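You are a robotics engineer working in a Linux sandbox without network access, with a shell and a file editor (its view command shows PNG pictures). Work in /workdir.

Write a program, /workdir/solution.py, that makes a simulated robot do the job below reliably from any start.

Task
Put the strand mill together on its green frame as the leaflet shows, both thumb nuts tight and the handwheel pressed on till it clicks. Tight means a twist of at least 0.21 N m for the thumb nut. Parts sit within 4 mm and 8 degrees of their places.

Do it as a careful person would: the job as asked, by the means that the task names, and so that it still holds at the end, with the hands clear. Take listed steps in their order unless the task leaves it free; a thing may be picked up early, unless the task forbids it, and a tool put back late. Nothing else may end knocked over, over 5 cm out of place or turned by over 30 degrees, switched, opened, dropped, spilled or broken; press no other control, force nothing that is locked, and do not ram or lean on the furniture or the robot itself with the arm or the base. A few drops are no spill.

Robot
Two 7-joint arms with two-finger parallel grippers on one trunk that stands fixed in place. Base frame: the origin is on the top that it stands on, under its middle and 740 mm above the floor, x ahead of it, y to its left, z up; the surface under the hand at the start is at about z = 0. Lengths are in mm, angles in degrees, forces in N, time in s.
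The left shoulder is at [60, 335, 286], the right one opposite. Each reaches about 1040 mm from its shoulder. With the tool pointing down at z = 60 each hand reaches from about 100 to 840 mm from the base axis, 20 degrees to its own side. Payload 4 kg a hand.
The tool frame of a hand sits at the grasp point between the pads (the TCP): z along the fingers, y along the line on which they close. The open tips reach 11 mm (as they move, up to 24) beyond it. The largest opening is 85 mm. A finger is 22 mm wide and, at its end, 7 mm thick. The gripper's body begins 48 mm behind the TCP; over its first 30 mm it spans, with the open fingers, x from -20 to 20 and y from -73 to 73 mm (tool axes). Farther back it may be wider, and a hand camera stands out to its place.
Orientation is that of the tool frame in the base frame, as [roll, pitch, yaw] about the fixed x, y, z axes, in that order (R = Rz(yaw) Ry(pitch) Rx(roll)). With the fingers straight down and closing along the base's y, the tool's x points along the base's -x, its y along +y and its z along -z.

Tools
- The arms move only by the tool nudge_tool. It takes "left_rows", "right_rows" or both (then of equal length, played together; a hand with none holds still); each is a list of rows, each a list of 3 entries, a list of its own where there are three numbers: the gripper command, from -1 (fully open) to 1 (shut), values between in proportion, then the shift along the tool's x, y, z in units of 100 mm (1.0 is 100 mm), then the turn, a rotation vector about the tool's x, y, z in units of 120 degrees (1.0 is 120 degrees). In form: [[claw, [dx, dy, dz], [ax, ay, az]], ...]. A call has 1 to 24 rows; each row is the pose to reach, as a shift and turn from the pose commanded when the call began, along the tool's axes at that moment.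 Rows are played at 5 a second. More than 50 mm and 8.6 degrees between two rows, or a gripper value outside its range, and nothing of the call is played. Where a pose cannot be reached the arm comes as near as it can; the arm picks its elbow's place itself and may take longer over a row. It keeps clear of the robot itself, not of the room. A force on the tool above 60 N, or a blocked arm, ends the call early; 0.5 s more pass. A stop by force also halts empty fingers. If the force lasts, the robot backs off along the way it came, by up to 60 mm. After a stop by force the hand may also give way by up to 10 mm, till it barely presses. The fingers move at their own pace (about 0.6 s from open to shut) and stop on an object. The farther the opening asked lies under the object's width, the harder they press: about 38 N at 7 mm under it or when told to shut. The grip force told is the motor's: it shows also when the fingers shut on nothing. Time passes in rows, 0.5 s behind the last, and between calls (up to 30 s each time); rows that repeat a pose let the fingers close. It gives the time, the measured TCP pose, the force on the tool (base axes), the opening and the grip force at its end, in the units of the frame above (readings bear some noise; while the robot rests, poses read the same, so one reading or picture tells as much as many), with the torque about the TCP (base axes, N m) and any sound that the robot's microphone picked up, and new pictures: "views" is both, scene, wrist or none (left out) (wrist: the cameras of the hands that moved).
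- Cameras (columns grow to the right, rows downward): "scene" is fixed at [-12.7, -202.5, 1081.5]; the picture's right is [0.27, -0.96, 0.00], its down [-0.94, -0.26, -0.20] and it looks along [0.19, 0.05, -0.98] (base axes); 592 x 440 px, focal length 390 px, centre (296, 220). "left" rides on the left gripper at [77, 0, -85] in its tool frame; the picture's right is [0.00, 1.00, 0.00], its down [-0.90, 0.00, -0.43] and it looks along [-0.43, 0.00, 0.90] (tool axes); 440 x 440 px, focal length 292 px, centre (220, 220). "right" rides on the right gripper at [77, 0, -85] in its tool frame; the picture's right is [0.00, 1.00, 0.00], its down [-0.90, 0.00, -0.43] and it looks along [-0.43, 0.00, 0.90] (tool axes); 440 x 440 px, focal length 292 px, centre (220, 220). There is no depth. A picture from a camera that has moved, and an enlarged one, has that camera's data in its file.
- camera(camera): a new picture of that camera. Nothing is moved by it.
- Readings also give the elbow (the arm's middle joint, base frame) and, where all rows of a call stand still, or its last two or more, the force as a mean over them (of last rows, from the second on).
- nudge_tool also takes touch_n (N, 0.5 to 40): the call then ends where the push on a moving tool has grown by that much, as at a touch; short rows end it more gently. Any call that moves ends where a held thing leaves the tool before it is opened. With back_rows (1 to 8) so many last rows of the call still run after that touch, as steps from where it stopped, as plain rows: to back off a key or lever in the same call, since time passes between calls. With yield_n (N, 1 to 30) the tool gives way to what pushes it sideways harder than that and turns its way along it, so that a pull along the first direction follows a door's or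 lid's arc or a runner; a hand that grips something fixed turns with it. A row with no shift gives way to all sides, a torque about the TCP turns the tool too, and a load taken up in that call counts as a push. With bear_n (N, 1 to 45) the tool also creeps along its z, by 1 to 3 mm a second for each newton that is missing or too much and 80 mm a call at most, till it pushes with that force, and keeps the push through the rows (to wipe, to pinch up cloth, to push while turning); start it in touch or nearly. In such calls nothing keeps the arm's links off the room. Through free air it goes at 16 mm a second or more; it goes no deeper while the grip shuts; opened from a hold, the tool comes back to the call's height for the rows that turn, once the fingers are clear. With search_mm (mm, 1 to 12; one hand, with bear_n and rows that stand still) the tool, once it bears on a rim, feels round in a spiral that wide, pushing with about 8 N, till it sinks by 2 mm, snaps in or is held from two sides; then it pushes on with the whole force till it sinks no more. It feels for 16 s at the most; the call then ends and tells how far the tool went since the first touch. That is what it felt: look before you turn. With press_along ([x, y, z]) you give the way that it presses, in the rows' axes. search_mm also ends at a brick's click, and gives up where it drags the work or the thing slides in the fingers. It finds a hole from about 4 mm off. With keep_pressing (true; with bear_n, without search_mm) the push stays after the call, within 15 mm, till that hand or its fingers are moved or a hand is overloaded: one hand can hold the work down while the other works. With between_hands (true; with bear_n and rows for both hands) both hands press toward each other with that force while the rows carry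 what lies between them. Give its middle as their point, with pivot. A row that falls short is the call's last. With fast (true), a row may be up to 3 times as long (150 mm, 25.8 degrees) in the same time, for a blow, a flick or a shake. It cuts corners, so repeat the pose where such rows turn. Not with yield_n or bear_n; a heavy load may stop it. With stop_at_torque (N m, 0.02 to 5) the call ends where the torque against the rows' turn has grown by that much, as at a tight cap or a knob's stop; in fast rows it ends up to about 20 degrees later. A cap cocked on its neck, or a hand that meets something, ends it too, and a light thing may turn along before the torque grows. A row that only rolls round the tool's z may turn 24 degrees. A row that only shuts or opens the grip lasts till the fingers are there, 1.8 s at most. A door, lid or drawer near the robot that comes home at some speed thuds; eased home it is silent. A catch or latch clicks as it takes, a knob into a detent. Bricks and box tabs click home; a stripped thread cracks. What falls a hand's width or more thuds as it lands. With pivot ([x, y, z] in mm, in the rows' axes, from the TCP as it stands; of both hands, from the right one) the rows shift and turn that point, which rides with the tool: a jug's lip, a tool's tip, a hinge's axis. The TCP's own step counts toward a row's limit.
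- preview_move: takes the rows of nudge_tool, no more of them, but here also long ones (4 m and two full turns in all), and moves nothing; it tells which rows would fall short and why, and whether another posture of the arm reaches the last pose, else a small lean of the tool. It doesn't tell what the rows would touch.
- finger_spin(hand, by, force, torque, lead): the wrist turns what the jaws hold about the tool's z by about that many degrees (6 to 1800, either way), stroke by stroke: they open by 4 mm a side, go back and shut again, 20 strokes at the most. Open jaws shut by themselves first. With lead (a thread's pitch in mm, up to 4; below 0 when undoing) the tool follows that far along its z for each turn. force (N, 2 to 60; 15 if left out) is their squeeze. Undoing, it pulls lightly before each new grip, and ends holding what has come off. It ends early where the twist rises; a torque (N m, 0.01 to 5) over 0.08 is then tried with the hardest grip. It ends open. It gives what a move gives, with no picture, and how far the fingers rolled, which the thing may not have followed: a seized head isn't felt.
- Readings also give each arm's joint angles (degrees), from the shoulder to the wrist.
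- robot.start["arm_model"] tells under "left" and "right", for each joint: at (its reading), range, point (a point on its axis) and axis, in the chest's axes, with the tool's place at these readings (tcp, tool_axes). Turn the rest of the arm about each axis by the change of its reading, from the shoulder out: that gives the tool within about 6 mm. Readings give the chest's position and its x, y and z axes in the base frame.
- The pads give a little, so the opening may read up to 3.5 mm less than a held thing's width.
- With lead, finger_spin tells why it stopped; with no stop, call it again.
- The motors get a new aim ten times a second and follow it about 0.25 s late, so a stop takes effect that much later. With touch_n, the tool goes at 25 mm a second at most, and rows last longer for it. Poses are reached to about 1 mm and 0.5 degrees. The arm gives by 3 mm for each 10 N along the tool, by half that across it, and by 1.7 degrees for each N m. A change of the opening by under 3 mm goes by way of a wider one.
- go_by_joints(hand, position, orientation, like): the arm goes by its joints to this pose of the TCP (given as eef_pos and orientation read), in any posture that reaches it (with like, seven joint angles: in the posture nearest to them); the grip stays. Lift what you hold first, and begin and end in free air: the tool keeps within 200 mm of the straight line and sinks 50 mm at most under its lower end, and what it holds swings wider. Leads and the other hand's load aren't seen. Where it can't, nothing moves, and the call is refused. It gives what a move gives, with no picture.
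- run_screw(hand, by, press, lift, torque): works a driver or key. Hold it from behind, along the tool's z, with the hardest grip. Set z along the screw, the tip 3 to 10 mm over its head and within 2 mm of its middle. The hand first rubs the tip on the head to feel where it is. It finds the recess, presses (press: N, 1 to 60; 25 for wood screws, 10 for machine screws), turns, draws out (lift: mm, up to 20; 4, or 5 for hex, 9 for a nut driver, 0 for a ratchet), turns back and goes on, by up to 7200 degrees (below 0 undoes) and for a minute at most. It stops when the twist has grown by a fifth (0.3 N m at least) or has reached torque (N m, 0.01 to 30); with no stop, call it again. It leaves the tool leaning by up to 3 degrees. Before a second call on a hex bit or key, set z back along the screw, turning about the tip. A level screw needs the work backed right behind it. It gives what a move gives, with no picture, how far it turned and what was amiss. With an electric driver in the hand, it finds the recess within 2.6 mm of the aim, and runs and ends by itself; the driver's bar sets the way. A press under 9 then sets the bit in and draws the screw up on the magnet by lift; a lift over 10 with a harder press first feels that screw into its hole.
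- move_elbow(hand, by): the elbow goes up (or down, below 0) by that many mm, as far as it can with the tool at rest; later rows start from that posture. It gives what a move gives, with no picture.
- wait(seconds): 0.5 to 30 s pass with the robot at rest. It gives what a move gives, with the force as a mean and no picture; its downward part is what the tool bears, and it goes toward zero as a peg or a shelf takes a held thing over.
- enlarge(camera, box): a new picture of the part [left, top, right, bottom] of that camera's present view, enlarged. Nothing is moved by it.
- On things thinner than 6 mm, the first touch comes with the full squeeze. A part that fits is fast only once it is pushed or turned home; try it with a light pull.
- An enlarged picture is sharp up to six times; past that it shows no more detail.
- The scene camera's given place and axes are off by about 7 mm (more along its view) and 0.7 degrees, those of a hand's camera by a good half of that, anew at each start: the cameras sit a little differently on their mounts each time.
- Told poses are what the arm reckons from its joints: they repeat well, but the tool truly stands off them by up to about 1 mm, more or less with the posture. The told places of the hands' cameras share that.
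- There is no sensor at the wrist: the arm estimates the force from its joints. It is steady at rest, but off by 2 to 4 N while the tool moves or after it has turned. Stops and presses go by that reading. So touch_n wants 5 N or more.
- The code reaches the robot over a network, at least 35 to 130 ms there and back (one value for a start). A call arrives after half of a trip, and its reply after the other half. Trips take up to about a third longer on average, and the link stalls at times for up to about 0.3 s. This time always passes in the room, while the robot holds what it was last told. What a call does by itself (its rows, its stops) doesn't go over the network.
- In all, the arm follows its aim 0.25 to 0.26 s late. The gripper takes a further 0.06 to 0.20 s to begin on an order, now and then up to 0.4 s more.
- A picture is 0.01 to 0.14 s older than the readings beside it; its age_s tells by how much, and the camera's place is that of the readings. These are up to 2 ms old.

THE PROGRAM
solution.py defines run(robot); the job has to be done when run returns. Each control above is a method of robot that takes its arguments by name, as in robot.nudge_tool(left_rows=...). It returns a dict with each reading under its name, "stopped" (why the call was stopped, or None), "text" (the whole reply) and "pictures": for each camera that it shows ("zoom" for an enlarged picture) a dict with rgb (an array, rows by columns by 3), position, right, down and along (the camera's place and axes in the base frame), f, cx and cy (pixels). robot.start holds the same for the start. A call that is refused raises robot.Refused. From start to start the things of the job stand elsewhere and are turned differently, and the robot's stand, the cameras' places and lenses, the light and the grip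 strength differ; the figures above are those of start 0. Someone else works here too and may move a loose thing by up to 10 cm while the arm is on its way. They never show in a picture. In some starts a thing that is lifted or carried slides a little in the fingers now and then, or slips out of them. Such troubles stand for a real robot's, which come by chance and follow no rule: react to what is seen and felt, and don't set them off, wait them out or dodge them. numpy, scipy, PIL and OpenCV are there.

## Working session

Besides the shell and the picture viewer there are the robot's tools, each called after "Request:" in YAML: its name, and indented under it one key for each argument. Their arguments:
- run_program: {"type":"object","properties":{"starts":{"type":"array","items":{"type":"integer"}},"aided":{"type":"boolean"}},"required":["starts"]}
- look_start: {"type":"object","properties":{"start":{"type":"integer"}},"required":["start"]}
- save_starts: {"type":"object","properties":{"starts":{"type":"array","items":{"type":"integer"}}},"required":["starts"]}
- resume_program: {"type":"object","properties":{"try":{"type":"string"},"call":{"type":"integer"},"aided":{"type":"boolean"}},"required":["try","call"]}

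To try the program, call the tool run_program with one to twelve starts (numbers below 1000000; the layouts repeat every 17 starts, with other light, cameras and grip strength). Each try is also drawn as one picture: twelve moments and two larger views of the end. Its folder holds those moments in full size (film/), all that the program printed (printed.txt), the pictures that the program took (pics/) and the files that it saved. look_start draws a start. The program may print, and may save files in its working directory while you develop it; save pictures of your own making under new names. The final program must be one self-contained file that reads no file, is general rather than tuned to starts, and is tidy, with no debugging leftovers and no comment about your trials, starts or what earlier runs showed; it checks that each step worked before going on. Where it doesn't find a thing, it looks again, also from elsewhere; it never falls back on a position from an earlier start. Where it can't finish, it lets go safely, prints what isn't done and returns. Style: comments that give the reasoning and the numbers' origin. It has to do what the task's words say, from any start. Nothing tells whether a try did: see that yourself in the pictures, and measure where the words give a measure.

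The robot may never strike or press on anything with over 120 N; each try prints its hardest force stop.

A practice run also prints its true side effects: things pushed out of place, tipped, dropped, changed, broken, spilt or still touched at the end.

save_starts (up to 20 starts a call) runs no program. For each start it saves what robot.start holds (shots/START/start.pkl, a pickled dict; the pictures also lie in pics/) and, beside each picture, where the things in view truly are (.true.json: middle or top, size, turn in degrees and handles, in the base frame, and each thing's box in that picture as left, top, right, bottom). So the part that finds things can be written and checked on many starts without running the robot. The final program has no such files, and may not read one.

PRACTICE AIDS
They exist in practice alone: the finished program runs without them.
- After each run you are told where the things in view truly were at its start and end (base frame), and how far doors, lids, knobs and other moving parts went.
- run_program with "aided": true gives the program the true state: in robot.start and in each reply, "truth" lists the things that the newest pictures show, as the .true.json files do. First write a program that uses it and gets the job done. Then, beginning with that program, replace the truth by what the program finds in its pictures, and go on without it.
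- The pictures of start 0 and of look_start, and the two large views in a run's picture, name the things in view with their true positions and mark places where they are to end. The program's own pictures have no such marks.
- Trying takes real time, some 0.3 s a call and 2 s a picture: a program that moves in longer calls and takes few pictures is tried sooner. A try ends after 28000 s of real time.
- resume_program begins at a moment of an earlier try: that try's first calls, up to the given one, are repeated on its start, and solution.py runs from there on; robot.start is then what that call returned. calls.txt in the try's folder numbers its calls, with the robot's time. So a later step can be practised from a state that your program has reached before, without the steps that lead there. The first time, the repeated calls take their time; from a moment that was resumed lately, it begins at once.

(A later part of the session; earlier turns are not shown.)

View /workdir/tmp/m.png

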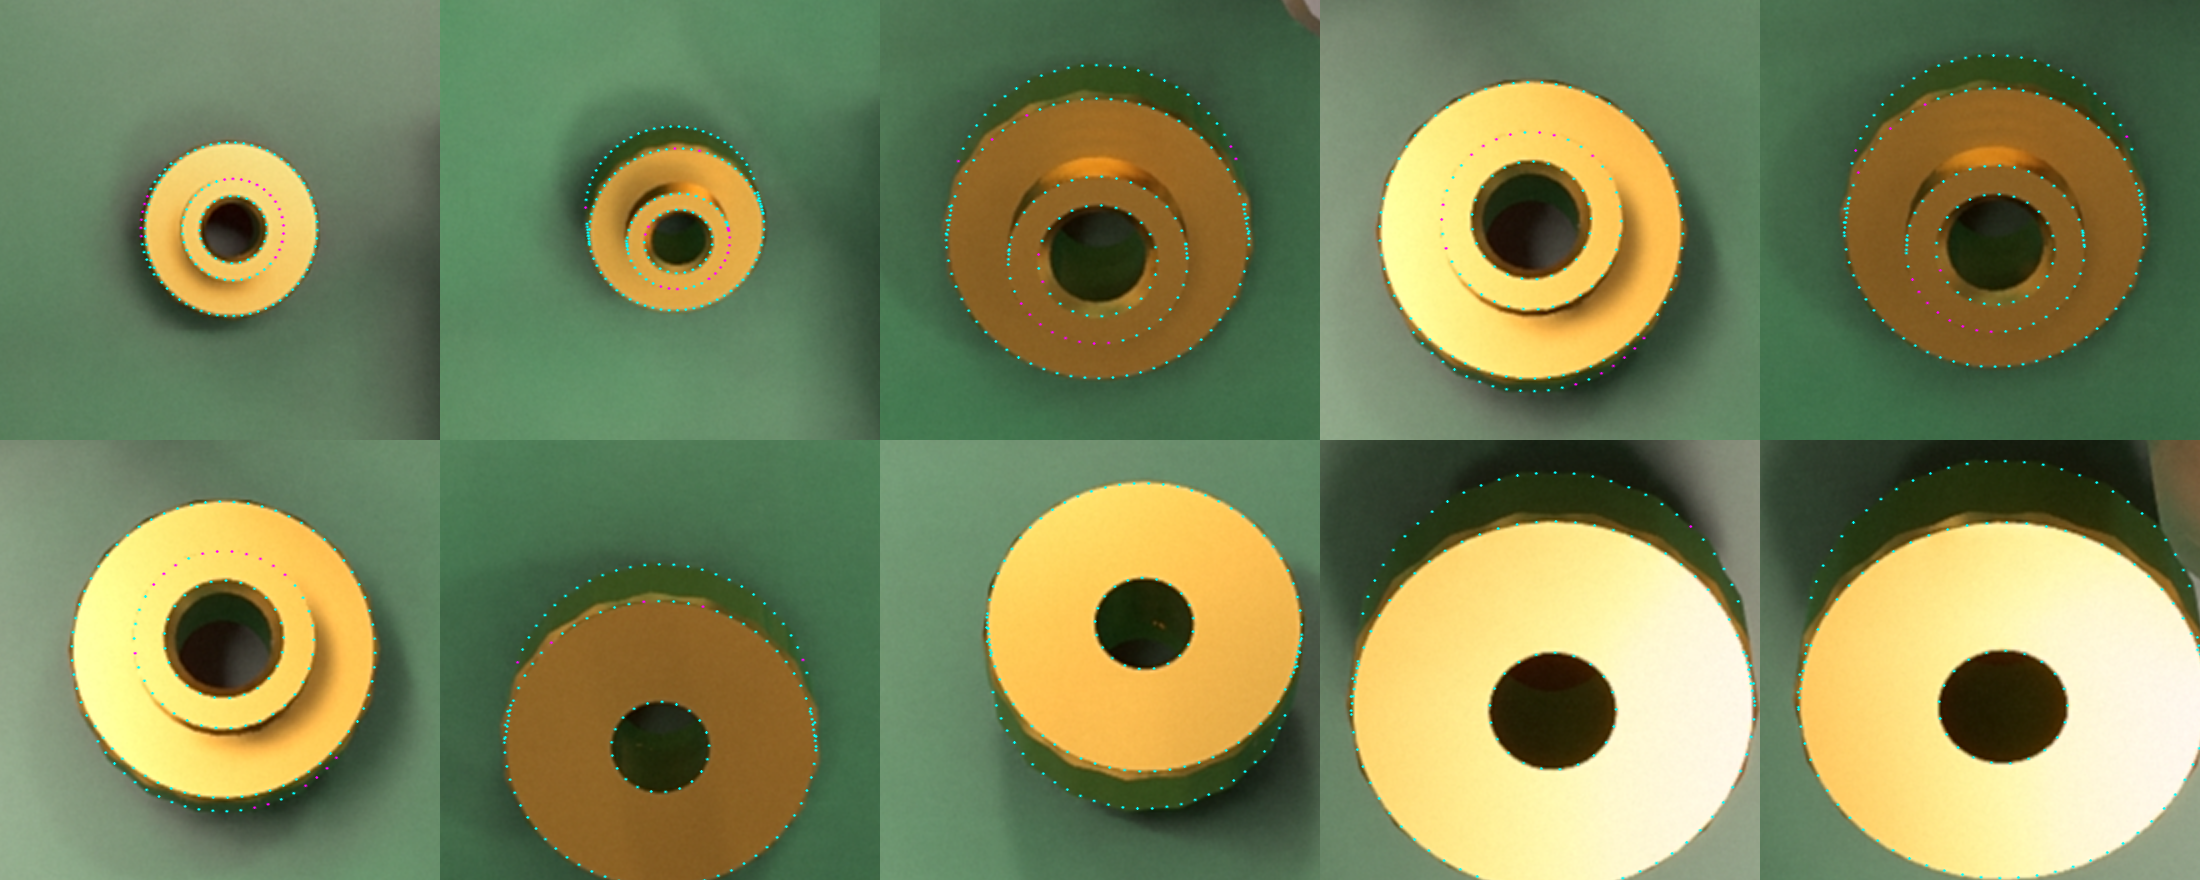

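```bash
cd /workdir && wc -l src/*.py && cat src/10_geometry.py src/11_trace.py src/20_things.py
```

```text
   226 src/10_geometry.py
    29 src/11_trace.py
   219 src/20_things.py
   356 src/30_vision.py
   266 src/40_arm.py
   383 src/50_bench.py
   157 src/60_grips.py
   318 src/70_job.py
  1954 total
import collections
import contextlib
import functools
import heapq
import itertools

import cv2
import numpy as np
from scipy.spatial.transform import Rotation

# ---------------------------------------------------------------------------
# Geometry. Lengths are in mm, angles in degrees, poses are 4 x 4 matrices.
# ---------------------------------------------------------------------------

X, Y, Z = np.eye(3)


def unit(v):
    return v / np.maximum(np.linalg.norm(v, axis=-1, keepdims=True), 1e-9)


def spin(axis, angle):
    """Rotation matrices about a unit axis, for one angle or an array of them."""
    a = np.radians(np.asarray(angle, float))[..., None, None]
    k = np.array([[0, -axis[2], axis[1]], [axis[2], 0, -axis[0]], [-axis[1], axis[0], 0]])
    return np.eye(3) + np.sin(a) * k + (1 - np.cos(a)) * (k @ k)


def pose_of(position=(0, 0, 0), axes=np.eye(3)):
    pose = np.eye(4)
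    pose[:3, :3], pose[:3, 3] = axes, position
    return pose


def shift(x=0.0, y=0.0, z=0.0):
    return pose_of((x, y, z))


def turn(axis, angle):
    return pose_of(axes=spin(axis, angle))


def inverse(pose):
    return pose_of(-pose[:3, :3].T @ pose[:3, 3], pose[:3, :3].T)


def apply(pose, points):
    return np.asarray(points) @ pose[:3, :3].T + pose[:3, 3]


def nudged(pose, step):
    """The pose shifted by step[:3] and turned about its own origin by step[3:] (radians)."""
    return pose_of(pose[:3, 3] + step[:3], Rotation.from_rotvec(step[3:]).as_matrix() @ pose[:3, :3])


def rotvec(pose):
    return Rotation.from_matrix(pose[:3, :3]).as_rotvec(degrees=True)


def between(a, b, share):
    """The pose that share of the straight way from a to b."""
    swing = np.radians(rotvec(b @ inverse(a)))
    return nudged(a, share * np.r_[b[:3, 3] - a[:3, 3], swing])


def gap(a, b):
    """Distance and angle between two poses."""
    return np.linalg.norm(a[:3, 3] - b[:3, 3]), np.linalg.norm(rotvec(inverse(a) @ b))


def angle_between(a, b):
    return np.degrees(np.arccos(np.clip(unit(a) @ unit(b), -1, 1)))


def heading(v):
    return np.degrees(np.arctan2(v[1], v[0]))


class Solid:
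    """A box, or a cylinder about its own z, given by its half sizes and its pose."""

    def __init__(self, half, pose, is_round=False):
        self.half, self.pose, self.is_round = np.array(half, float), pose, is_round

    def at(self, pose):
        return Solid(self.half, pose @ self.pose, self.is_round)

    def grown(self, by):
        return Solid(self.half + by, self.pose, self.is_round)

    def hides(self, eye, points, grow):
        """Which points this solid, grown by some mm, covers as seen from the eye."""
        start = (points - self.pose[:3, 3]) @ self.pose[:3, :3]
        way = (eye - points) @ self.pose[:3, :3] + 1e-9
        half = self.half + grow
        a, b = (-half - start) / way, (half - start) / way
        enter, leave = np.minimum(a, b), np.maximum(a, b)
        if self.is_round:
            square = (way[..., :2] ** 2).sum(-1)
            middle = -(start[..., :2] * way[..., :2]).sum(-1) / square
            spread = middle ** 2 - ((start[..., :2] ** 2).sum(-1) - half[0] ** 2) / square
            spread = np.sign(spread) * np.sqrt(np.abs(spread))
            enter[..., :2], leave[..., :2] = (middle - spread)[..., None], (middle + spread)[..., None]
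        return np.maximum(enter.max(-1), 0) < np.minimum(leave.min(-1), 1)

    def skin(self, spacing):
        """Points spread over the surface."""
        ticks = [np.linspace(-1, 1, int(np.ceil(2 * h / spacing)) + 1) for h in self.half]
        grid = np.stack(np.meshgrid(*ticks), -1).reshape(-1, 3)
        grid = grid[np.abs(grid).max(1) > 0.999]
        if self.is_round:
            grid[:, :2] = unit(grid[:, :2]) * np.abs(grid[:, :2]).max(1, keepdims=True)
        return apply(self.pose, grid * self.half)


def cuboid(xs, ys, zs):
    """A box between these limits."""
    low, high = np.array([xs, ys, zs], float).T
    return Solid(np.abs(high - low) / 2, pose_of((low + high) / 2))


def axes_along(z, x_near):
    """Right-handed axes with this z, and x as near to x_near as it can be."""
    y = unit(np.cross(z, x_near))
    return np.column_stack([np.cross(y, unit(z)), y, unit(z)])


def rod(a, b, radius):
    """A cylinder from a to b."""
    a, b = np.array(a, float), np.array(b, float)
    axes = axes_along(b - a, np.eye(3)[np.abs(b - a).argmin()])
    return Solid((radius, radius, np.linalg.norm(b - a) / 2), pose_of((a + b) / 2, axes), True)


class Obstacles:
    """Many solids, stacked for quick distance queries."""

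    def __init__(self, solids):
        self.centre = np.array([s.pose[:3, 3] for s in solids])
        self.axes = np.array([s.pose[:3, :3] for s in solids])
        self.half = np.array([s.half for s in solids])
        self.is_round = np.array([s.is_round for s in solids])

    def distances(self, points, which=slice(None)):
        """Signed distance of each point (columns) from each solid (rows)."""
        local = np.abs((points - self.centre[which, None]) @ self.axes[which])
        is_round = self.is_round[which]
        local[is_round, :, 0] = np.hypot(local[is_round, :, 0], local[is_round, :, 1])
        local[is_round, :, 1] = 0
        out = local - self.half[which, None]
        return np.linalg.norm(np.maximum(out, 0), axis=2) + np.minimum(out.max(2), 0)

    def clearance(self, points, enough=30.0):
        """The least distance of any point from any solid, up to what is enough."""
        middle = points.mean(0, keepdims=True)
        near = self.distances(middle)[:, 0] < np.linalg.norm(points - middle, axis=1).max() + enough
        return self.distances(points, near).min(initial=enough)


class Shape:
    """What a thing looks like: its solids, and samples along its edges.

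    An edge sample has a core point, a tangent, the normals of the two faces that meet there and
    the radius by which the edge is rounded. The side of a cylinder is an edge without faces.
    """

    def __init__(self, spacing):
        self.spacing = spacing
        self.solids = []
        self.samples = np.zeros((0, 13))

    def edge(self, points, tangent, face_a, face_b, radius=0.0):
        columns = [np.broadcast_to(c, points.shape) for c in (tangent, face_a, face_b)]
        core = points - radius * (columns[1] + columns[2])
        self.samples = np.vstack([self.samples, np.column_stack([core, *columns, np.full(len(core), radius)])])

    def line(self, a, b, face_a, face_b, radius=0.0):
        a, b = np.array(a, float), np.array(b, float)
        count = max(1, round(np.linalg.norm(b - a) / self.spacing))
        self.edge(a + (np.arange(count)[:, None] + 0.5) / count * (b - a), unit(b - a), face_a, face_b, radius)

    def rim(self, centre, face, radius, wall=0, rounding=0.0, keep=None):
        """A circular edge of a flat face; its wall looks outward (1), inward (-1) or is unseen (0)."""
        count = max(10, round(2 * np.pi * radius / self.spacing))
        out = spin(face, (np.arange(count) + 0.5) * 360 / count) @ np.roll(face, 1)
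        if keep:
            out = out[keep(centre + radius * out)]
        self.edge(centre + radius * out, np.cross(face, out), face, wall * out if wall else face, rounding)

    def box(self, centre, size, rounding=0.0, foot=True):
        """A box; without its foot edges where it grows out of a face of its own colour."""
        centre, half = np.array(centre, float), np.array(size) / 2
        self.solids.append(Solid(half, pose_of(centre)))
        for along, sign_a, sign_b in itertools.product((X, Y, Z), (-1, 1), (-1, 1)):
            a, b = sign_a * np.roll(along, 1), sign_b * np.roll(along, 2)
            if foot or (a + b)[2] >= 0:
                self.line(centre + (a + b - along) * half, centre + (a + b + along) * half, a, b, rounding)

    def cylinder(self, a, b, radius, rims=(True, True), rounding=0.0):
        a, b = np.array(a, float), np.array(b, float)
        axis, none = unit(b - a), np.zeros(3)
        self.solids.append(rod(a, b, radius))
        self.line(a, b, none, none, radius)
        self.line(b, a, none, none, radius)
        for wanted, centre, face in zip(rims, (a, b), (-axis, axis)):
            if wanted:
                self.rim(centre, face, radius, 1, rounding)

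    def outline(self, eye, stride=1):
        """Edge points, their tangents and which of them show from an eye (or from each of many eyes)."""
        core, tangent, a, b, radius = np.split(self.samples[::stride], [3, 6, 9, 12], axis=1)
        eye = eye[..., None, :]
        sight = unit(eye - core)
        seen_a, seen_b = (sight * a).sum(-1) > 0.03, (sight * b).sum(-1) > 0.03
        side = unit(np.cross(tangent, sight))
        side = np.where((side * (a + b)).sum(-1, keepdims=True) < 0, -side, side)
        points = core + radius * np.where((seen_a & seen_b)[..., None], unit(a + b), side)
        shown = seen_a | seen_b | ~a.any(1)
        for solid in self.solids:
            shown &= ~solid.hides(eye, points, -0.7)
        return points, tangent, shown

    def at(self, pose):
        return [solid.at(pose) for solid in self.solids]


import pickle, time
TRACE = {"n": 0, "quiet": {"hypothesis"}, "log": [], "file": None}


def _short(v):
    if isinstance(v, np.ndarray) and v.shape == (4, 4):
        return "<%.1f %.1f %.1f | %.1f %.1f %.1f>" % (*v[:3, 3], *Rotation.from_matrix(v[:3, :3]).as_euler("xyz", degrees=True))
    if isinstance(v, (list, tuple, np.ndarray)):
        return "[" + " ".join(_short(x) for x in v) + "]"
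    return "%.2f" % v if isinstance(v, (float, np.floating)) else str(v)


def trace(what, *values, view=None, found=None, **more):
    if what in TRACE["quiet"]:
        return
    tag = ""
    if view is not None and TRACE["file"]:
        TRACE["n"] += 1
        tag = " #%d" % TRACE["n"]
        d = dict(view.__dict__)
        del d["smooth"]
        d["rgb"] = cv2.imencode(".png", d["rgb"])[1]
        d["covers"] = [s.__dict__ for s in view.covers]
        more = {k: [s.__dict__ for s in v] if k == "others" else v for k, v in more.items()}
        with open("views.pkl", "ab") as f:
            pickle.dump(dict(n=TRACE["n"], what=what, view=d, found=found and (getattr(found[0], "name", "frame"), found[1]), values=values, **more), f)
    print("%s %s%s (cpu %.0f)" % (what, " ".join(_short(v) for v in values), tag, time.process_time()), file=TRACE["file"], flush=True)


# ---------------------------------------------------------------------------
# The mill. Sizes are those of the kit, measured with the hand cameras. Each part
# has the axes that it has in the finished mill: x away from the robot, y along
# the rollers (the handwheel is at -y), z up.
# ---------------------------------------------------------------------------

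POST_X, POST_Y = 24.0, 70.0     # the four posts stand at (+-POST_X, +-POST_Y)
POST_TOP = 120.0                # of the two threaded posts; the plain ones end at 107
PEDESTAL_TOP = 34.0
BEARING_HEIGHT, SPACER_HEIGHT, PLATE_THICKNESS, NUT_HEIGHT = 15.0, 31.0, 6.0, 15.0
LOWER_AXLE = PEDESTAL_TOP + BEARING_HEIGHT
UPPER_AXLE = LOWER_AXLE + SPACER_HEIGHT
PLATE_SEAT = UPPER_AXLE + BEARING_HEIGHT
THREAD_LENGTH, THREAD_PITCH = 8.0, 1.25     # what a nut has to travel once it has slipped over a post's plain end
BOARD_TOP = 10.0                # of the frame's base and of both wooden boards
BASE_SIZE = np.array([110.0, 198.5])


def frame_shape():
    """Origin: on the table under the middle."""
    shape = Shape(3.0)
    shape.box((0, 0, 5.4), (*BASE_SIZE, 9.2), 1.5)
    for side in (-1, 1):
        y = side * POST_Y
        shape.box((0, y, 21.8), (70, 19.5, 23.6), 1.3, foot=False)
        for x, top, taper, tip in ((-side * POST_X, POST_TOP, 1, 3.0), (side * POST_X, 107.0, 6, 1.8)):
            shape.cylinder((x, y, PEDESTAL_TOP), (x, y, top - taper), 3.95, (False, False))
            shape.solids.append(rod((x, y, top - taper), (x, y, top), tip))
            shape.rim(np.array([x, y, top]), Z, tip)
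        for x in (-45, 45):
            shape.rim(np.array([x, side * 90, 12.2]), Z, 4.05)      # bolt heads
    return shape


def block_shape(height, grooved):
    """A 66 x 18 block with two holes, and a half-round groove in the faces (+-1 in z) named."""
    shape, groove, top = Shape(1.6), 6.7, height / 2
    shape.solids.append(cuboid((-9, 9), (-9, 9), [face * (top - groove * (face in grooved)) for face in (-1, 1)]))
    for end in (-1, 1):
        shape.solids.append(cuboid((end * groove, end * 33), (-9, 9), (-top, top)))
        for face in (-1, 1):
            z, inner = face * top, end * groove * (face in grooved)
            shape.line((end * 33, face * 9, -top), (end * 33, face * 9, top), end * X, face * Y)
            shape.line((end * 33, -9, z), (end * 33, 9, z), end * X, face * Z)
            shape.rim(np.array([end * POST_X, 0, z]), face * Z, 4.75)
            for side in (-1, 1):
                shape.line((end * 33, side * 9, z), (inner, side * 9, z), side * Y, face * Z)
            if face in grooved:
                shape.line((inner, -9, z), (inner, 9, z), face * Z, face * Z)
                shape.rim(np.array([0, end * 9, z]), end * Y, groove, -1, keep=lambda p: np.abs(p[:, 2]) < top - 0.5)
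    return shape


def roller_shape(stub_end):
    """Eight ribs of 30 mm on a 12 mm axle that ends at y = 82 and -stub_end. Origin: amid the ribs."""
    shape = Shape(3.0)
    shape.cylinder((0, 59, 0), (0, 82, 0), 5.9, (False, True), 0.8)
    shape.cylinder((0, -stub_end, 0), (0, -59, 0), 5.9, (True, False), 0.8)
    shape.solids.append(rod((0, -59, 0), (0, 59, 0), 12))
    limits = [-58.7] + [15 * k + side * 3.5 for k in range(-3, 4) for side in (-1, 1)] + [58.7]
    for a, b in zip(limits[::2], limits[1::2]):
        shape.cylinder((0, a, 0), (0, b, 0), 15)
    return shape


def plate_shape():
    """Origin: the middle of the underside."""
    shape = Shape(2.5)
    shape.box((0, 0, PLATE_THICKNESS / 2), (66, 164, PLATE_THICKNESS))
    shape.box((0, 0, 17.5), (13.5, 49.5, 23), 2.0)      # the handle
    for x, y in itertools.product((-POST_X, POST_X), (-POST_Y, POST_Y)):
        shape.rim(np.array([x, y, PLATE_THICKNESS]), Z, 4.8)
    return shape


def nut_shape():
    """A 28 mm head on a 16 mm boss. Origin: the middle of the top face."""
    shape = Shape(1.3)
    shape.cylinder((0, 0, -10.3), (0, 0, 0), 13.8, rounding=0.7)
    shape.cylinder((0, 0, -NUT_HEIGHT), (0, 0, -10.3), 8.2, (True, False))
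    shape.rim(np.zeros(3), Z, 4.3)
    shape.rim(-NUT_HEIGHT * Z, -Z, 4.8)
    return shape


def wheel_shape():
    """A 56 x 16 disc with its bore towards +y and the crank low on the other side. Origin: its middle."""
    shape = Shape(2.0)
    shape.cylinder((0, -8, 0), (0, 8, 0), 28, rounding=1.0)
    shape.rim(7 * Y, Y, 6.4)
    shape.cylinder((0, -30, -18), (0, -16, -18), 5.9, (True, False), 1.5)
    return shape


class Kind:
    """A sort of part.

    colours: the classes its pixels can fall in. rests: (roll, pitch) in which it can lie.
    pinches: (point, closing direction, width) where two pads can hold it. bites: how far the
    fingertips may reach past that point, the best first. twins: turns that leave it looking the
    same. axis: the direction about which any turn does. sure: the share of its edges that a picture
    has to confirm; round, shiny surfaces mirror the table and so lose some of their outline.
    """

    def __init__(self, name, count, shape, colours, rests, pinches, bites, twins=(), axis=None, sure=0.83):
        self.name, self.count, self.shape, self.colours = name, count, shape, colours
        self.rests, self.pinches, self.bites, self.axis, self.sure = rests, pinches, bites, axis, sure
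        self.twins = [np.eye(4), *twins]
        self.skin = np.vstack([solid.skin(9.0) for solid in shape.solids])
        self.middle = (self.skin.min(0) + self.skin.max(0)) / 2
        self.radius = np.linalg.norm(self.skin - self.middle, axis=1).max()

    def flat_rests(self):
        """The axes in which it lies still on a level surface."""
        return [spin(Y, pitch) @ spin(X, roll) for roll, pitch in self.rests if roll % 90 == pitch % 90 == 0]

    def tip_over(self, a, b):
        """The angle by which it has to be tipped to get from axes a to axes b; turning about the upright is free."""
        if self.axis is not None:
            return min(abs(angle_between(a[2, :3], self.axis) - angle_between(b[2, :3] @ twin[:3, :3], self.axis))
                       for twin in self.twins)
        return min(angle_between(a[2, :3], b[2, :3] @ twin[:3, :3]) for twin in self.twins)

    def rolled(self, pose, x_near):
        """A round part turned about its axis, so that its x comes as near to this direction as it can."""
        if self.axis is None:
            return pose
        x_near = x_near @ pose[:3, :3]
        return pose @ turn(self.axis, np.degrees(np.arctan2(np.cross(X, x_near) @ self.axis, x_near[0])))

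    def nearest_twin(self, pose, other):
        """Of all poses in which it looks just as in this one, the one most like the other."""
        return min((self.rolled(pose @ twin, other[:3, 0]) for twin in self.twins), key=lambda twin: gap(twin, other)[1])

    def tidied(self, pose):
        """A measured pose made level if it is so within 1.5 mm; a round part gets a level x axis."""
        axes = pose[:3, :3]
        if self.axis is not None:
            axes = self.rolled(pose, np.cross(axes @ self.axis, Z))[:3, :3]
        up = np.round(axes[2])
        if up @ up == 1 and np.radians(angle_between(axes[2], up)) * self.radius < 1.5:
            axes = Rotation.from_rotvec(np.cross(axes @ up, Z)).as_matrix() @ axes
        return pose_of(apply(pose, self.middle) - axes @ self.middle, axes)


def block_pinches():
    return [((x, 0, 0), Y, 18.0) for x in (0, -3, 3, -16, 16)] + [((0, 0, 0), X, 66.0)]


def round_pinches(point, axis, width, angles):
    return [(point, spin(axis, angle) @ X, width) for angle in angles]


LEANS = (0, -12, 12, -24, 24)   # a block may lie with one end up on a board or on the frame
BRASS, GREY = ("brass", "pale"), ("black", "pale")     # brass glares white under a lamp
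FRAME = frame_shape()
BEARING = Kind("brass bearing block", 4, block_shape(BEARING_HEIGHT, (1,)), BRASS,
               [(roll, lean) for roll in (0, 90, 180) for lean in LEANS],
               block_pinches() + [((x, 0, 0), Z, BEARING_HEIGHT) for x in (-16, 16)], (5, 3, 0, -2), [turn(Z, 180)])
SPACER = Kind("black spacer block", 2, block_shape(SPACER_HEIGHT, (-1, 1)), GREY,
              [(roll, lean) for roll in (0, 90) for lean in LEANS] + [(0, 90)],
              block_pinches() + [((0, 0, 0), Z, SPACER_HEIGHT)], (6, 1, -2, -5), [turn(axis, 180) for axis in (Z, X, Y)])
# The pads span two ribs of a roller when they are centred on its middle groove.
ROLLER_PINCHES = round_pinches((0, 0, 0), Y, 30.0, (0, -15, 15, -30, 30))
SILVER = Kind("silver roller", 1, roller_shape(100), GREY, [(0, 0)], ROLLER_PINCHES, (11, 8, 5), axis=Y, sure=0.62)
WHITE = Kind("white roller", 1, roller_shape(82), ("pale",), [(0, 0)], ROLLER_PINCHES, (11, 8, 5),
             [turn(Z, 180)], axis=Y, sure=0.62)
PLATE = Kind("top plate", 1, plate_shape(), GREY, [(0, 0)],
             [((0, 0, 18), X, 14.0), ((0, 0, 18), Y, 50.0)], (9, 6, 3), [turn(Z, 180)])
NUT = Kind("thumb nut", 2, nut_shape(), BRASS, [(roll, 0) for roll in (0, 22, 44, 67, 90, 155, 180)],
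           round_pinches((0, 0, -5), Z, 28.0, range(0, 180, 20)), (7, 4, 1), axis=Z)
# The wheel is held 4 mm towards its crank, which keeps the 22 mm fingers off the blocks.
WHEEL = Kind("handwheel", 1, wheel_shape(), ("red",), [(0, 0), (-90, 0), (60, 0)],
             round_pinches((0, -4, 0), Y, 56.0, range(-90, 90, 15)), (12, 9, 5, 0, -3), sure=0.72)
KINDS = (BEARING, SPACER, SILVER, WHITE, PLATE, NUT, WHEEL)


class Seat:
    """A part's place in the mill, in the frame's axes.

    lead: the shifts from that place through which the part comes in. lean: how far the tool may
    lean from upright there. turns: other ways round in which the part may sit, with their cost.
    """

    def __init__(self, name, kind, place, lead, lean, turns=()):
        self.name, self.kind, self.place, self.lead, self.lean = name, kind, place, lead, lean
        self.turns = [(cost, twin @ other) for twin in kind.twins for cost, other in [(0, np.eye(4)), *turns]]
        self.part, self.done = None, False

    def ways(self, frame):
        """Each way in, as (cost, the part's poses from where it hovers to where it sits)."""
        return [(cost, [frame @ shift(*step) @ self.place @ turned for step in [*self.lead, (0, 0, 0)]])
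                for cost, turned in self.turns]


def leaflet_steps():
    """The seats in the order of the leaflet's pictures 2 to 9."""

    def stacked(name, kind, place, lean=20, turns=()):
        # It hovers with its underside 12 mm over the tall posts.
        return Seat(name, kind, place, [(0, 0, POST_TOP + 12 - apply(place, kind.skin)[:, 2].min())], lean, turns)

    def pair(name, kind, height, roll=0):
        return [stacked(f"{side} {name}", kind, shift(0, y, height) @ turn(X, roll)) for side, y in sides]

    sides = (("left", POST_Y), ("right", -POST_Y))
    rolls = [(0, turn(Y, roll)) for roll in (-15, 15, -30, 30)]
    return [*pair("lower bearing block", BEARING, PEDESTAL_TOP + BEARING_HEIGHT / 2),
            stacked("silver roller", SILVER, shift(z=LOWER_AXLE), turns=rolls),
            *pair("spacer block", SPACER, LOWER_AXLE + SPACER_HEIGHT / 2),
            stacked("white roller", WHITE, shift(z=UPPER_AXLE), turns=rolls),
            *pair("upper bearing block", BEARING, UPPER_AXLE + BEARING_HEIGHT / 2, roll=180),
            stacked("top plate", PLATE, shift(z=PLATE_SEAT)),
            *[stacked(f"{side} thumb nut", NUT, shift(-np.sign(y) * POST_X, y, PLATE_SEAT + PLATE_THICKNESS + NUT_HEIGHT),
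                      lean=10, turns=[(0, turn(Z, yaw)) for yaw in range(30, 360, 30)]) for side, y in sides],
            Seat("handwheel", WHEEL, shift(0, -95, LOWER_AXLE), [(0, -20, 75), (0, -20, 0)], 50,
                 [(abs(roll) / 5, turn(Y, roll)) for roll in range(-165, 181, 15) if roll])]
```

```bash
cd /workdir && cat src/30_vision.py
```

```text
# ---------------------------------------------------------------------------
# Seeing. Metal takes any colour from its surroundings, so colour only proposes
# places; what a thing is and how it lies is decided by fitting its edges.
# ---------------------------------------------------------------------------

class View:
    """A picture, the pose of its camera (x right, y down, z along) and the solids in front of it."""

    def __init__(self, picture, told, mount, covers):
        self.rgb = np.asarray(picture["rgb"])
        self.f, self.centre = picture["f"], np.array([picture["cx"], picture["cy"]]) - 0.5
        self.told, self.pose = told, told @ mount
        self.covers = list(covers)
        self.smooth = cv2.GaussianBlur(self.rgb.astype(np.float32), (0, 0), 0.9)

    @property
    def eye(self):
        return self.pose[:3, 3]

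    def project(self, points):
        local = (points - self.eye) @ self.pose[:3, :3]
        return self.centre + self.f * local[..., :2] / np.maximum(local[..., 2:], 1)

    def rays(self, pixels):
        flat = (np.asarray(pixels) - self.centre) / self.f
        return np.concatenate([flat, np.ones_like(flat[..., :1])], -1) @ self.pose[:3, :3].T

    def on_plane(self, pixels, height):
        rays = self.rays(pixels)
        return self.eye + rays * (height - self.eye[2]) / np.minimum(rays[..., 2:], -1e-3)

    def shows(self, points, others=()):
        pixels = self.project(points)
        shown = ((pixels > 3) & (pixels < np.array(self.rgb.shape[1::-1]) - 4)).all(-1)
        for solid in [*self.covers, *others]:
            shown &= ~solid.hides(self.eye, points, 0.8)
        return shown


def sample(image, pixels):
    pixels = pixels.astype(np.float32)
    return cv2.remap(image, pixels[..., 0], pixels[..., 1], cv2.INTER_LINEAR, borderMode=cv2.BORDER_REPLICATE)


def match_edges(shape, pose, view, reach, others=()):
    """Look up to reach mm across each visible edge of the model for an edge in the picture.

    Gives the model points, the directions in which they were compared, how many mm the picture's
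    edge lies that way, and how distinct it is (0 where there is none, up to 1).
    """
    points, tangents, shown = shape.outline(apply(inverse(pose), view.eye))
    points, tangents = apply(pose, points[shown]), tangents[shown] @ pose[:3, :3].T
    across = np.cross(tangents, unit(points - view.eye))
    shown = view.shows(points, others) & (np.linalg.norm(across, axis=1) > 0.3)
    points, tangents, across = points[shown], tangents[shown], unit(across[shown])
    if not len(points):
        return points, across, np.zeros(0), np.zeros(0)
    pixels = view.project(points)
    along = unit(view.project(points + tangents) - pixels)
    normal = along[:, ::-1] * [1, -1]
    scale = ((view.project(points + across) - pixels) * normal).sum(1)
    span = max(reach * np.abs(scale).mean(), 1.5)
    steps = np.arange(-np.ceil(span) - 2, np.ceil(span) + 3)
    line = pixels[:, None] + steps[:, None] * normal[:, None]
    profile = sum(sample(view.smooth, line + k * along[:, None]) for k in (-2, 0, 2)) / 3
    slope = np.linalg.norm(profile[:, 2:] - profile[:, :-2], axis=2) / 2
    before, here, after = slope[:, :-2], slope[:, 1:-1], slope[:, 2:]
    # Grain and wood figure stay under 2.5 grey levels a pixel; glints must not outvote plain edges.
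    strength = np.where((here >= before) & (here > after) & (here > 2.5), here / (here + 8), 0)
    best = np.arange(len(points)), (strength * np.exp(-(steps[2:-2] / span) ** 2)).argmax(1)
    bend = np.minimum(before[best] - 2 * here[best] + after[best], -1e-3)
    offset = steps[2:-2][best[1]] + np.clip((before[best] - after[best]) / (2 * bend), -0.5, 0.5)
    return points, across, offset / scale, strength[best]


def edge_weights(offset, strength, reach):
    return strength / (1 + (offset / (0.3 * reach)) ** 2)


def levers(points, across, origin):
    """How far each point moves across its edge for a shift, and for a turn about the origin."""
    return np.hstack([across, np.cross(points - origin, across)])


EDGE_NOISE = 0.5    # mm for one sample; more than the scatter, since neighbours err alike


def stiffness(slack):
    """Weights that hold a pose to within (mm, mm, mm, degrees, degrees, degrees)."""
    return np.diag(1 / np.r_[slack[:3], np.radians(slack[3:])] ** 2)


def fit(shape, pose, views, reach, slack, axes=np.eye(3), others=()):
    """Move a shape till its edges lie on those in the views. The slack counts along the given axes."""
    basis = np.kron(np.eye(2), axes)
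    prior, moved = basis @ stiffness(slack) @ basis.T, np.zeros(6)
    for span in np.r_[reach, np.geomspace(reach, 1.0, 7), 1.0]:
        normal, pull = prior.copy(), -prior @ moved
        for view in views:
            points, across, offset, strength = match_edges(shape, pose, view, span, others)
            rates = levers(points, across, pose[:3, 3])
            weight = edge_weights(offset, strength, span) / (EDGE_NOISE * span) ** 2
            normal += rates.T @ (rates * weight[:, None])
            pull += rates.T @ (weight * offset)
        step = np.linalg.solve(normal, pull)
        pose, moved = nudged(pose, step), moved + step
    return pose


def agreement(shape, pose, view, others=()):
    """How many mm of the shape's visible edges the picture confirms, and how many it does not."""
    points, across, offset, strength = match_edges(shape, pose, view, 1.0, others)
    if not len(points):
        return 0.0, 1.0
    mm_per_pixel = np.linalg.norm(pose[:3, 3] - view.eye) / view.f
    flat = view.project(points) * mm_per_pixel
    # Samples that crowd together in the picture share their say.
    crowd = np.maximum(0, 1 - np.linalg.norm(flat[:, None] - flat, axis=2) / shape.spacing).sum(1)
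    hit = (strength > 0) & (np.abs(offset) < max(0.45, mm_per_pixel))
    return shape.spacing * (hit / crowd).sum(), shape.spacing * (~hit / crowd).sum()


def share_seen(shape, pose, view, others=()):
    confirmed, missing = agreement(shape, pose, view, others)
    return confirmed / (confirmed + missing)


def frame_planes(frame, view, reach):
    """The frame's edge points that a view shows, the planes through the eye on which it has them, and their weights.

    The frame has many parallel edges that a fit may mix up, so it starts from several places within reach.
    """
    starts = [pose_of(view.pose[:3, :2] @ offset) @ frame for offset in itertools.product((-reach, 0, reach), repeat=2)]
    fits = [fit(FRAME, start, [view], reach, (reach,) * 3 + (reach / 15,) * 2 + (reach / 3,)) for start in starts]
    share, own = max(((share_seen(FRAME, pose, view), pose) for pose in fits), key=lambda match: match[0])
    points, across, offset, strength = match_edges(FRAME, own, view, 1.0)
    sight = points - view.eye
    planes = unit(across - offset[:, None] * sight / (sight ** 2).sum(1, keepdims=True))
    weight = edge_weights(offset, strength, 1.0) / EDGE_NOISE ** 2 * (share > 0.6)
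    return apply(inverse(own), points), planes @ view.pose[:3, :3], weight


def fit_mount(frame, views):
    """Where the frame stands as one arm has it, and how that arm's camera truly sits, from views from all sides.

    Each view may also be off by what the arm misjudges of its own pose (0.5 mm, 0.1 degrees).
    """
    slacks = [(30, 30, 0.3, 0.1, 0.1, 10), (4, 4, 5, 0.6, 0.6, 0.6)] + [(0.5,) * 3 + (0.1,) * 3] * len(views)
    prior = np.diag(np.concatenate([np.diag(stiffness(slack)) for slack in slacks]))
    moved = np.zeros((len(slacks), 6))
    for reach in (6, 3, 1.5):
        normal, pull = prior.copy(), -prior @ moved.ravel()
        for k, view in enumerate(views, 2):
            view.pose = view.told @ nudged(np.eye(4), moved[1])
            points, planes, weight = frame_planes(nudged(frame, moved[0]), view, reach)
            camera = nudged(view.pose, moved[k])
            points, across = apply(nudged(frame, moved[0]), points), planes @ camera[:3, :3].T
            rates = np.zeros((len(points), len(slacks), 6))
            rates[:, 0] = levers(points, across, frame[:3, 3])
            rates[:, k] = -levers(points, across, camera[:3, 3])
            rates[:, 1] = rates[:, k] @ np.kron(np.eye(2), camera[:3, :3])
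            rates = rates.reshape(len(points), moved.size)
            normal += rates.T @ (rates * weight[:, None])
            pull += rates.T @ (weight * ((camera[:3, 3] - points) * across).sum(1))
        moved += np.linalg.solve(normal, pull).reshape(-1, 6)
    return nudged(frame, moved[0]), nudged(np.eye(4), moved[1])


def colour_classes(view):
    """Masks of the picture's pixels by colour, judged against the table's own wood in this light."""
    logs = np.log(view.smooth + 6)
    tint = np.diff(logs, axis=2)        # log(green / red), log(blue / green)
    woody = (np.abs(tint - [-0.32, -0.5]) < [0.22, 0.3]).all(2) & (view.smooth[..., 0] > 50)
    wood, light = (np.median(tint[woody], 0), np.median(logs[woody, 1])) if woody.any() else (np.array([-0.25, -0.37]), 4.8)
    depth = tint @ wood / (wood @ wood)             # 1 for wood, 0 for grey
    hue = tint @ unit(wood[::-1] * [-1, 1])         # 0 for wood, more for yellow and green, less for red
    green = (tint[..., 0] > 0.1) & (tint[..., 1] < -0.07)
    red = (hue < -0.2) & (tint[..., 1] > -0.35)
    grey = (depth < 0.45) & ~green & ~red
    brass = ((hue > 0.12) & (depth > 0.7) | (depth > 1.75)) & ~green & ~red
    dark = logs[..., 1] < light - 0.35
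    return {"green": green, "red": red, "brass": brass, "black": grey & dark, "pale": grey & ~dark,
            "wood": ~(green | red | brass | grey)}


def silhouette(view, solids, grow=0.0):
    """Mask of the pixels that these solids take up."""
    mask = np.zeros(view.rgb.shape[:2], np.uint8)
    for solid in solids:
        points = solid.grown(grow).skin(np.clip(solid.half.min() / 2, 6, 40) + grow / 2)
        points = points[apply(inverse(view.pose), points)[:, 2] > 10]
        if len(points) > 2:
            cv2.fillConvexPoly(mask, cv2.convexHull(view.project(points).round().astype(np.int32)), 1)
    return mask > 0


def rough_poses(kind, view, own_colour, point, floor, spread):
    """The best matches of a kind, in every way it can lie on a floor of that height, within spread mm of a point."""
    cell = np.clip(kind.radius / 32, 0.8, 1.4)      # mm; fine enough for a roller's ribs
    zoom = np.linalg.norm(point - view.eye) / view.f / cell
    small, own_colour = (cv2.resize(image.astype(np.float32), None, fx=zoom, fy=zoom, interpolation=cv2.INTER_AREA)
                         for image in (view.smooth, own_colour))
    gx, gy = (cv2.Sobel(small, -1, *order, scale=1 / 8) for order in ((1, 0), (0, 1)))
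    xx, xy, yy = (gx * gx).sum(2), (gx * gy).sum(2), (gy * gy).sum(2)
    slope, direction = np.sqrt(xx + yy), np.arctan2(2 * xy, xx - yy) / 2
    reach, bins = int(spread / cell), 12
    # One layer for each direction of edge and one for colour. A plain surface, or another colour, counts against.
    layers = [cv2.GaussianBlur(slope / (slope + 10) * np.cos(direction - k * np.pi / bins) ** 6, (0, 0), 0.7)
              for k in range(bins)] + [0.25 * own_colour]
    layers = np.pad(np.array(layers, np.float32), ((0, 0), (reach, reach), (reach, reach))) - 0.15
    windows = np.lib.stride_tricks.sliding_window_view(layers, (2 * reach + 1,) * 2, (1, 2))
    stride = max(1, round(2.2 * cell / kind.shape.spacing))
    body = kind.skin[::1 + len(kind.skin) // 40] - kind.middle

    def tally(layer, pixels, weights):
        u, v = np.clip(np.round((pixels + 0.5) * zoom - 0.5).astype(int), 0, np.array(small.shape[1::-1]) - 1).T
        return np.tensordot(weights.astype(np.float32), windows[layer, v, u], 1)

    found = []
    for roll, lean in kind.rests:
        rest = spin(Y, lean) @ spin(X, roll)
        height = floor - ((kind.skin - kind.middle) @ rest[2]).min()
        centre = view.on_plane(view.project(point), height)
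        upright_round = kind.axis is not None and abs(rest[2] @ kind.axis) > 0.99
        # One step in yaw moves the part's ends by three cells.
        axes = spin(Z, np.arange(0, 1 if upright_round else 360, np.degrees(3 * cell / kind.radius))) @ rest
        points, tangents, shown = kind.shape.outline((view.eye - centre) @ axes + kind.middle, stride)
        best = []
        for turned, own, seen in zip(axes, points, shown):
            own = (own[seen] - kind.middle) @ turned.T + centre
            pixels = view.project(own)
            way = view.project(own + tangents[seen] @ turned.T) - pixels
            lengths = np.linalg.norm(way, axis=1)
            score = (tally(np.round(np.arctan2(way[:, 0], -way[:, 1]) / np.pi * bins).astype(int) % bins, pixels, lengths)
                     + tally(bins, view.project(body @ turned.T + centre), np.full(len(body), lengths.sum() / len(body))))
            offset = (np.array(np.unravel_index(score.argmax(), score.shape))[::-1] - reach) / zoom
            place = view.on_plane(view.project(centre) + offset, height)
            best.append((score.max(), pose_of(place - turned @ kind.middle, turned)))
        best.sort(key=lambda match: -match[0])
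        # The runner-up that points another way is kept too: ends and sides are easily mixed up.
        found += best[:1] + [match for match in best if gap(match[1], best[0][1])[1] > 60][:1]
    return [pose for _, pose in sorted(found, key=lambda match: -match[0])[:10]]


LOOSE = (10, 10, 6, 8, 8, 8)    # slack for a part of which only a rough pose is known


def identify(view, point, floor, kinds, spread, others=()):
    """The kind and pose of the part near a point, or None if none of these kinds lies there."""
    classes = colour_classes(view)
    foreign = ~(classes["wood"] | classes["green"])
    colours = {kind: np.any([classes[name] for name in kind.colours], 0) for kind in kinds}
    hidden = silhouette(view, view.covers)

    def judged(kind, pose):
        """(score, whether it is good enough, kind, pose)"""
        confirmed, missing = agreement(kind.shape, pose, view, others)
        inside = silhouette(view, kind.shape.at(pose)) & ~hidden
        around = silhouette(view, kind.shape.at(pose), 4) & ~inside & ~hidden
        filled, spilt = colours[kind][inside].sum() / max(inside.sum(), 1), foreign[around].sum() / max(around.sum(), 1)
        score = (confirmed - missing) * filled * (1 - spilt / 2)
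        trace("hypothesis", kind.name, pose, confirmed, missing, filled, spilt, score)
        return score, confirmed > max(kind.sure * (confirmed + missing), 4 * kind.radius) and filled > 0.4, kind, pose

    matches = [judged(kind, fit(kind.shape, pose, [view], 2.5, LOOSE, others=others))
               for kind in kinds for pose in rough_poses(kind, view, colours[kind], point, floor, spread)]
    _, _, kind, pose = max(matches, key=lambda match: match[0])
    # Turned end for end or upside down on the spot, it differs only in what tells the two ways apart.
    flips = [pose] + [pose @ turn(axis, 180) for axis in (X, Z)]
    _, good, kind, pose = max((judged(kind, flip) for flip in flips), key=lambda match: match[0])
    # What a finger or the picture's border cuts off could be just that.
    return (kind, pose) if good and view.shows(apply(pose, kind.skin)).mean() > 0.97 else None


def triangulate(kind, poses, views):
    """One pose from those found in several views; each is trusted across its line of sight, but little along it."""
    first, normal, pull = poses[0] @ pose_of(kind.middle), np.zeros((6, 6)), np.zeros(6)
    for pose, view in zip(poses, views):
        pose = kind.nearest_twin(pose, poses[0]) @ pose_of(kind.middle)
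        basis = np.kron(np.eye(2), axes_along(pose[:3, 3] - view.eye, X))
        weight = basis @ stiffness((0.7, 0.7, 2.0, 1.5, 1.5, 0.4)) @ basis.T
        normal += weight
        pull += weight @ np.r_[pose[:3, 3] - first[:3, 3], np.radians(rotvec(pose @ inverse(first)))]
    return nudged(first, np.linalg.solve(normal, pull)) @ pose_of(-kind.middle)


class Map:
    """The table top from above, in cells of 3 mm, pieced together from views (rows: x, columns: y)."""

    CELL = 3.0
    GRID = np.stack(np.meshgrid(np.arange(-120, 720, CELL), np.arange(-900, 960, CELL), [0.0], indexing="ij"), -1)[:, :, 0]

    def __init__(self, views, height):
        pixels = [view.project(self.GRID + height * Z) for view in views]
        seen = [cv2.remap((~silhouette(view, view.covers, 4)).astype(np.float32), p.astype(np.float32), None,
                          cv2.INTER_NEAREST) for view, p in zip(views, pixels)]
        count = np.maximum(sum(seen), 1)
        classes = [colour_classes(view) for view in views]
        self.share = {name: sum(s * sample(own[name].astype(np.float32), p) for own, p, s in zip(classes, pixels, seen)) / count
                      for name in classes[0]}
        # Sharp steps, per direction in steps of 10 degrees; the wood's figure is soft and drops out.
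        self.steps = np.zeros((18, *count.shape), np.float32)
        for view, p, s in zip(views, pixels, seen):
            logs = np.log(sample(view.smooth, p) + 6)
            gx, gy = np.gradient(logs - cv2.GaussianBlur(logs, (0, 0), 1.5), axis=(0, 1))
            for k, way in enumerate(spin(Z, np.arange(0, 180, 10)) @ X):
                step = np.linalg.norm(gx * way[0] + gy * way[1], axis=2) - np.linalg.norm(gy * way[0] - gx * way[1], axis=2)
                self.steps[k] += cv2.erode(s, np.ones((5, 5))) * step / (np.abs(step) + 0.04) / count

    def best_place(self, terms, yaws, near=None, within=np.inf):
        """The level pose with the best score. terms(yaw) gives (layer, weight, x limits, y limits) of patches."""
        allowed = True if near is None else np.linalg.norm((self.GRID - near)[..., :2], axis=2) < within
        best, best_score = None, -np.inf
        for yaw in yaws:
            score = 0
            for layer, weight, xs, ys in terms(yaw):
                corners = np.array([(xs[i], ys[j]) for i, j in ((0, 0), (0, 1), (1, 1), (1, 0))]) @ spin(Z, yaw)[:2, :2].T
                half = int(np.abs(corners).max() / self.CELL) + 2
                patch = np.zeros((2 * half + 1,) * 2, np.float32)
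                cv2.fillConvexPoly(patch, (corners[:, ::-1] / self.CELL + half).round().astype(np.int32), 1)
                score = score + cv2.filter2D(layer, -1, weight * patch / patch.sum(), borderType=cv2.BORDER_CONSTANT)
            score = np.where(allowed, score, -np.inf)
            if score.max() > best_score:
                best, best_score = pose_of(self.GRID.reshape(-1, 3)[score.argmax()], spin(Z, yaw)), score.max()
        return best, best_score

    def find_frame(self):
        """The green rectangle with wood before and behind it; its front is the side towards the robot."""
        (x, y), green = BASE_SIZE / 2, self.share["green"]
        pose, score = self.best_place(lambda _: [(green, 2, (-x, x), (-y, y)), (green, -2, (-x - 20, x + 20), (-y - 20, y + 20))],
                                      range(-90, 90, 3))
        trace("frame", pose, score)
        return pose if score > 0.4 else None

    def find_leaflet(self, frame):
        """The middle of the 420 mm line where the white card meets the wood, behind the frame."""
        card = self.share["pale"] + self.share["black"] - self.share["wood"]
        pose, score = self.best_place(lambda _: [(card, 1, (0, 15), (-210, 210)), (card, -0.7, (-15, 0), (-210, 210)),
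                                                 (card, -0.15, (-6, 6), (213, 240)), (card, -0.15, (-6, 6), (-240, -213))],
                                      range(-36, 37, 2), frame[:3, 3] + 230 * X, 250)
        trace("leaflet", pose, score)
        return pose if score > 0.8 else None

    def find_board(self, size, near):
        """A wooden board on the wooden table, by the sharp steps along its four sides."""
        x, y = np.array(size) / 2

        def sides(yaw):
            ends, flanks = self.steps[round(yaw / 10) % 18], self.steps[round(yaw / 10 + 9) % 18]
            return [term for s in (-1, 1) for term in ((ends, 1, (s * x, s * x), (-y, y)), (flanks, 1, (-x, x), (s * y, s * y)))]

        pose, score = self.best_place(sides, np.arange(-45, 45, 1.5), near, 170)
        trace("board", pose, score)
        return pose
```

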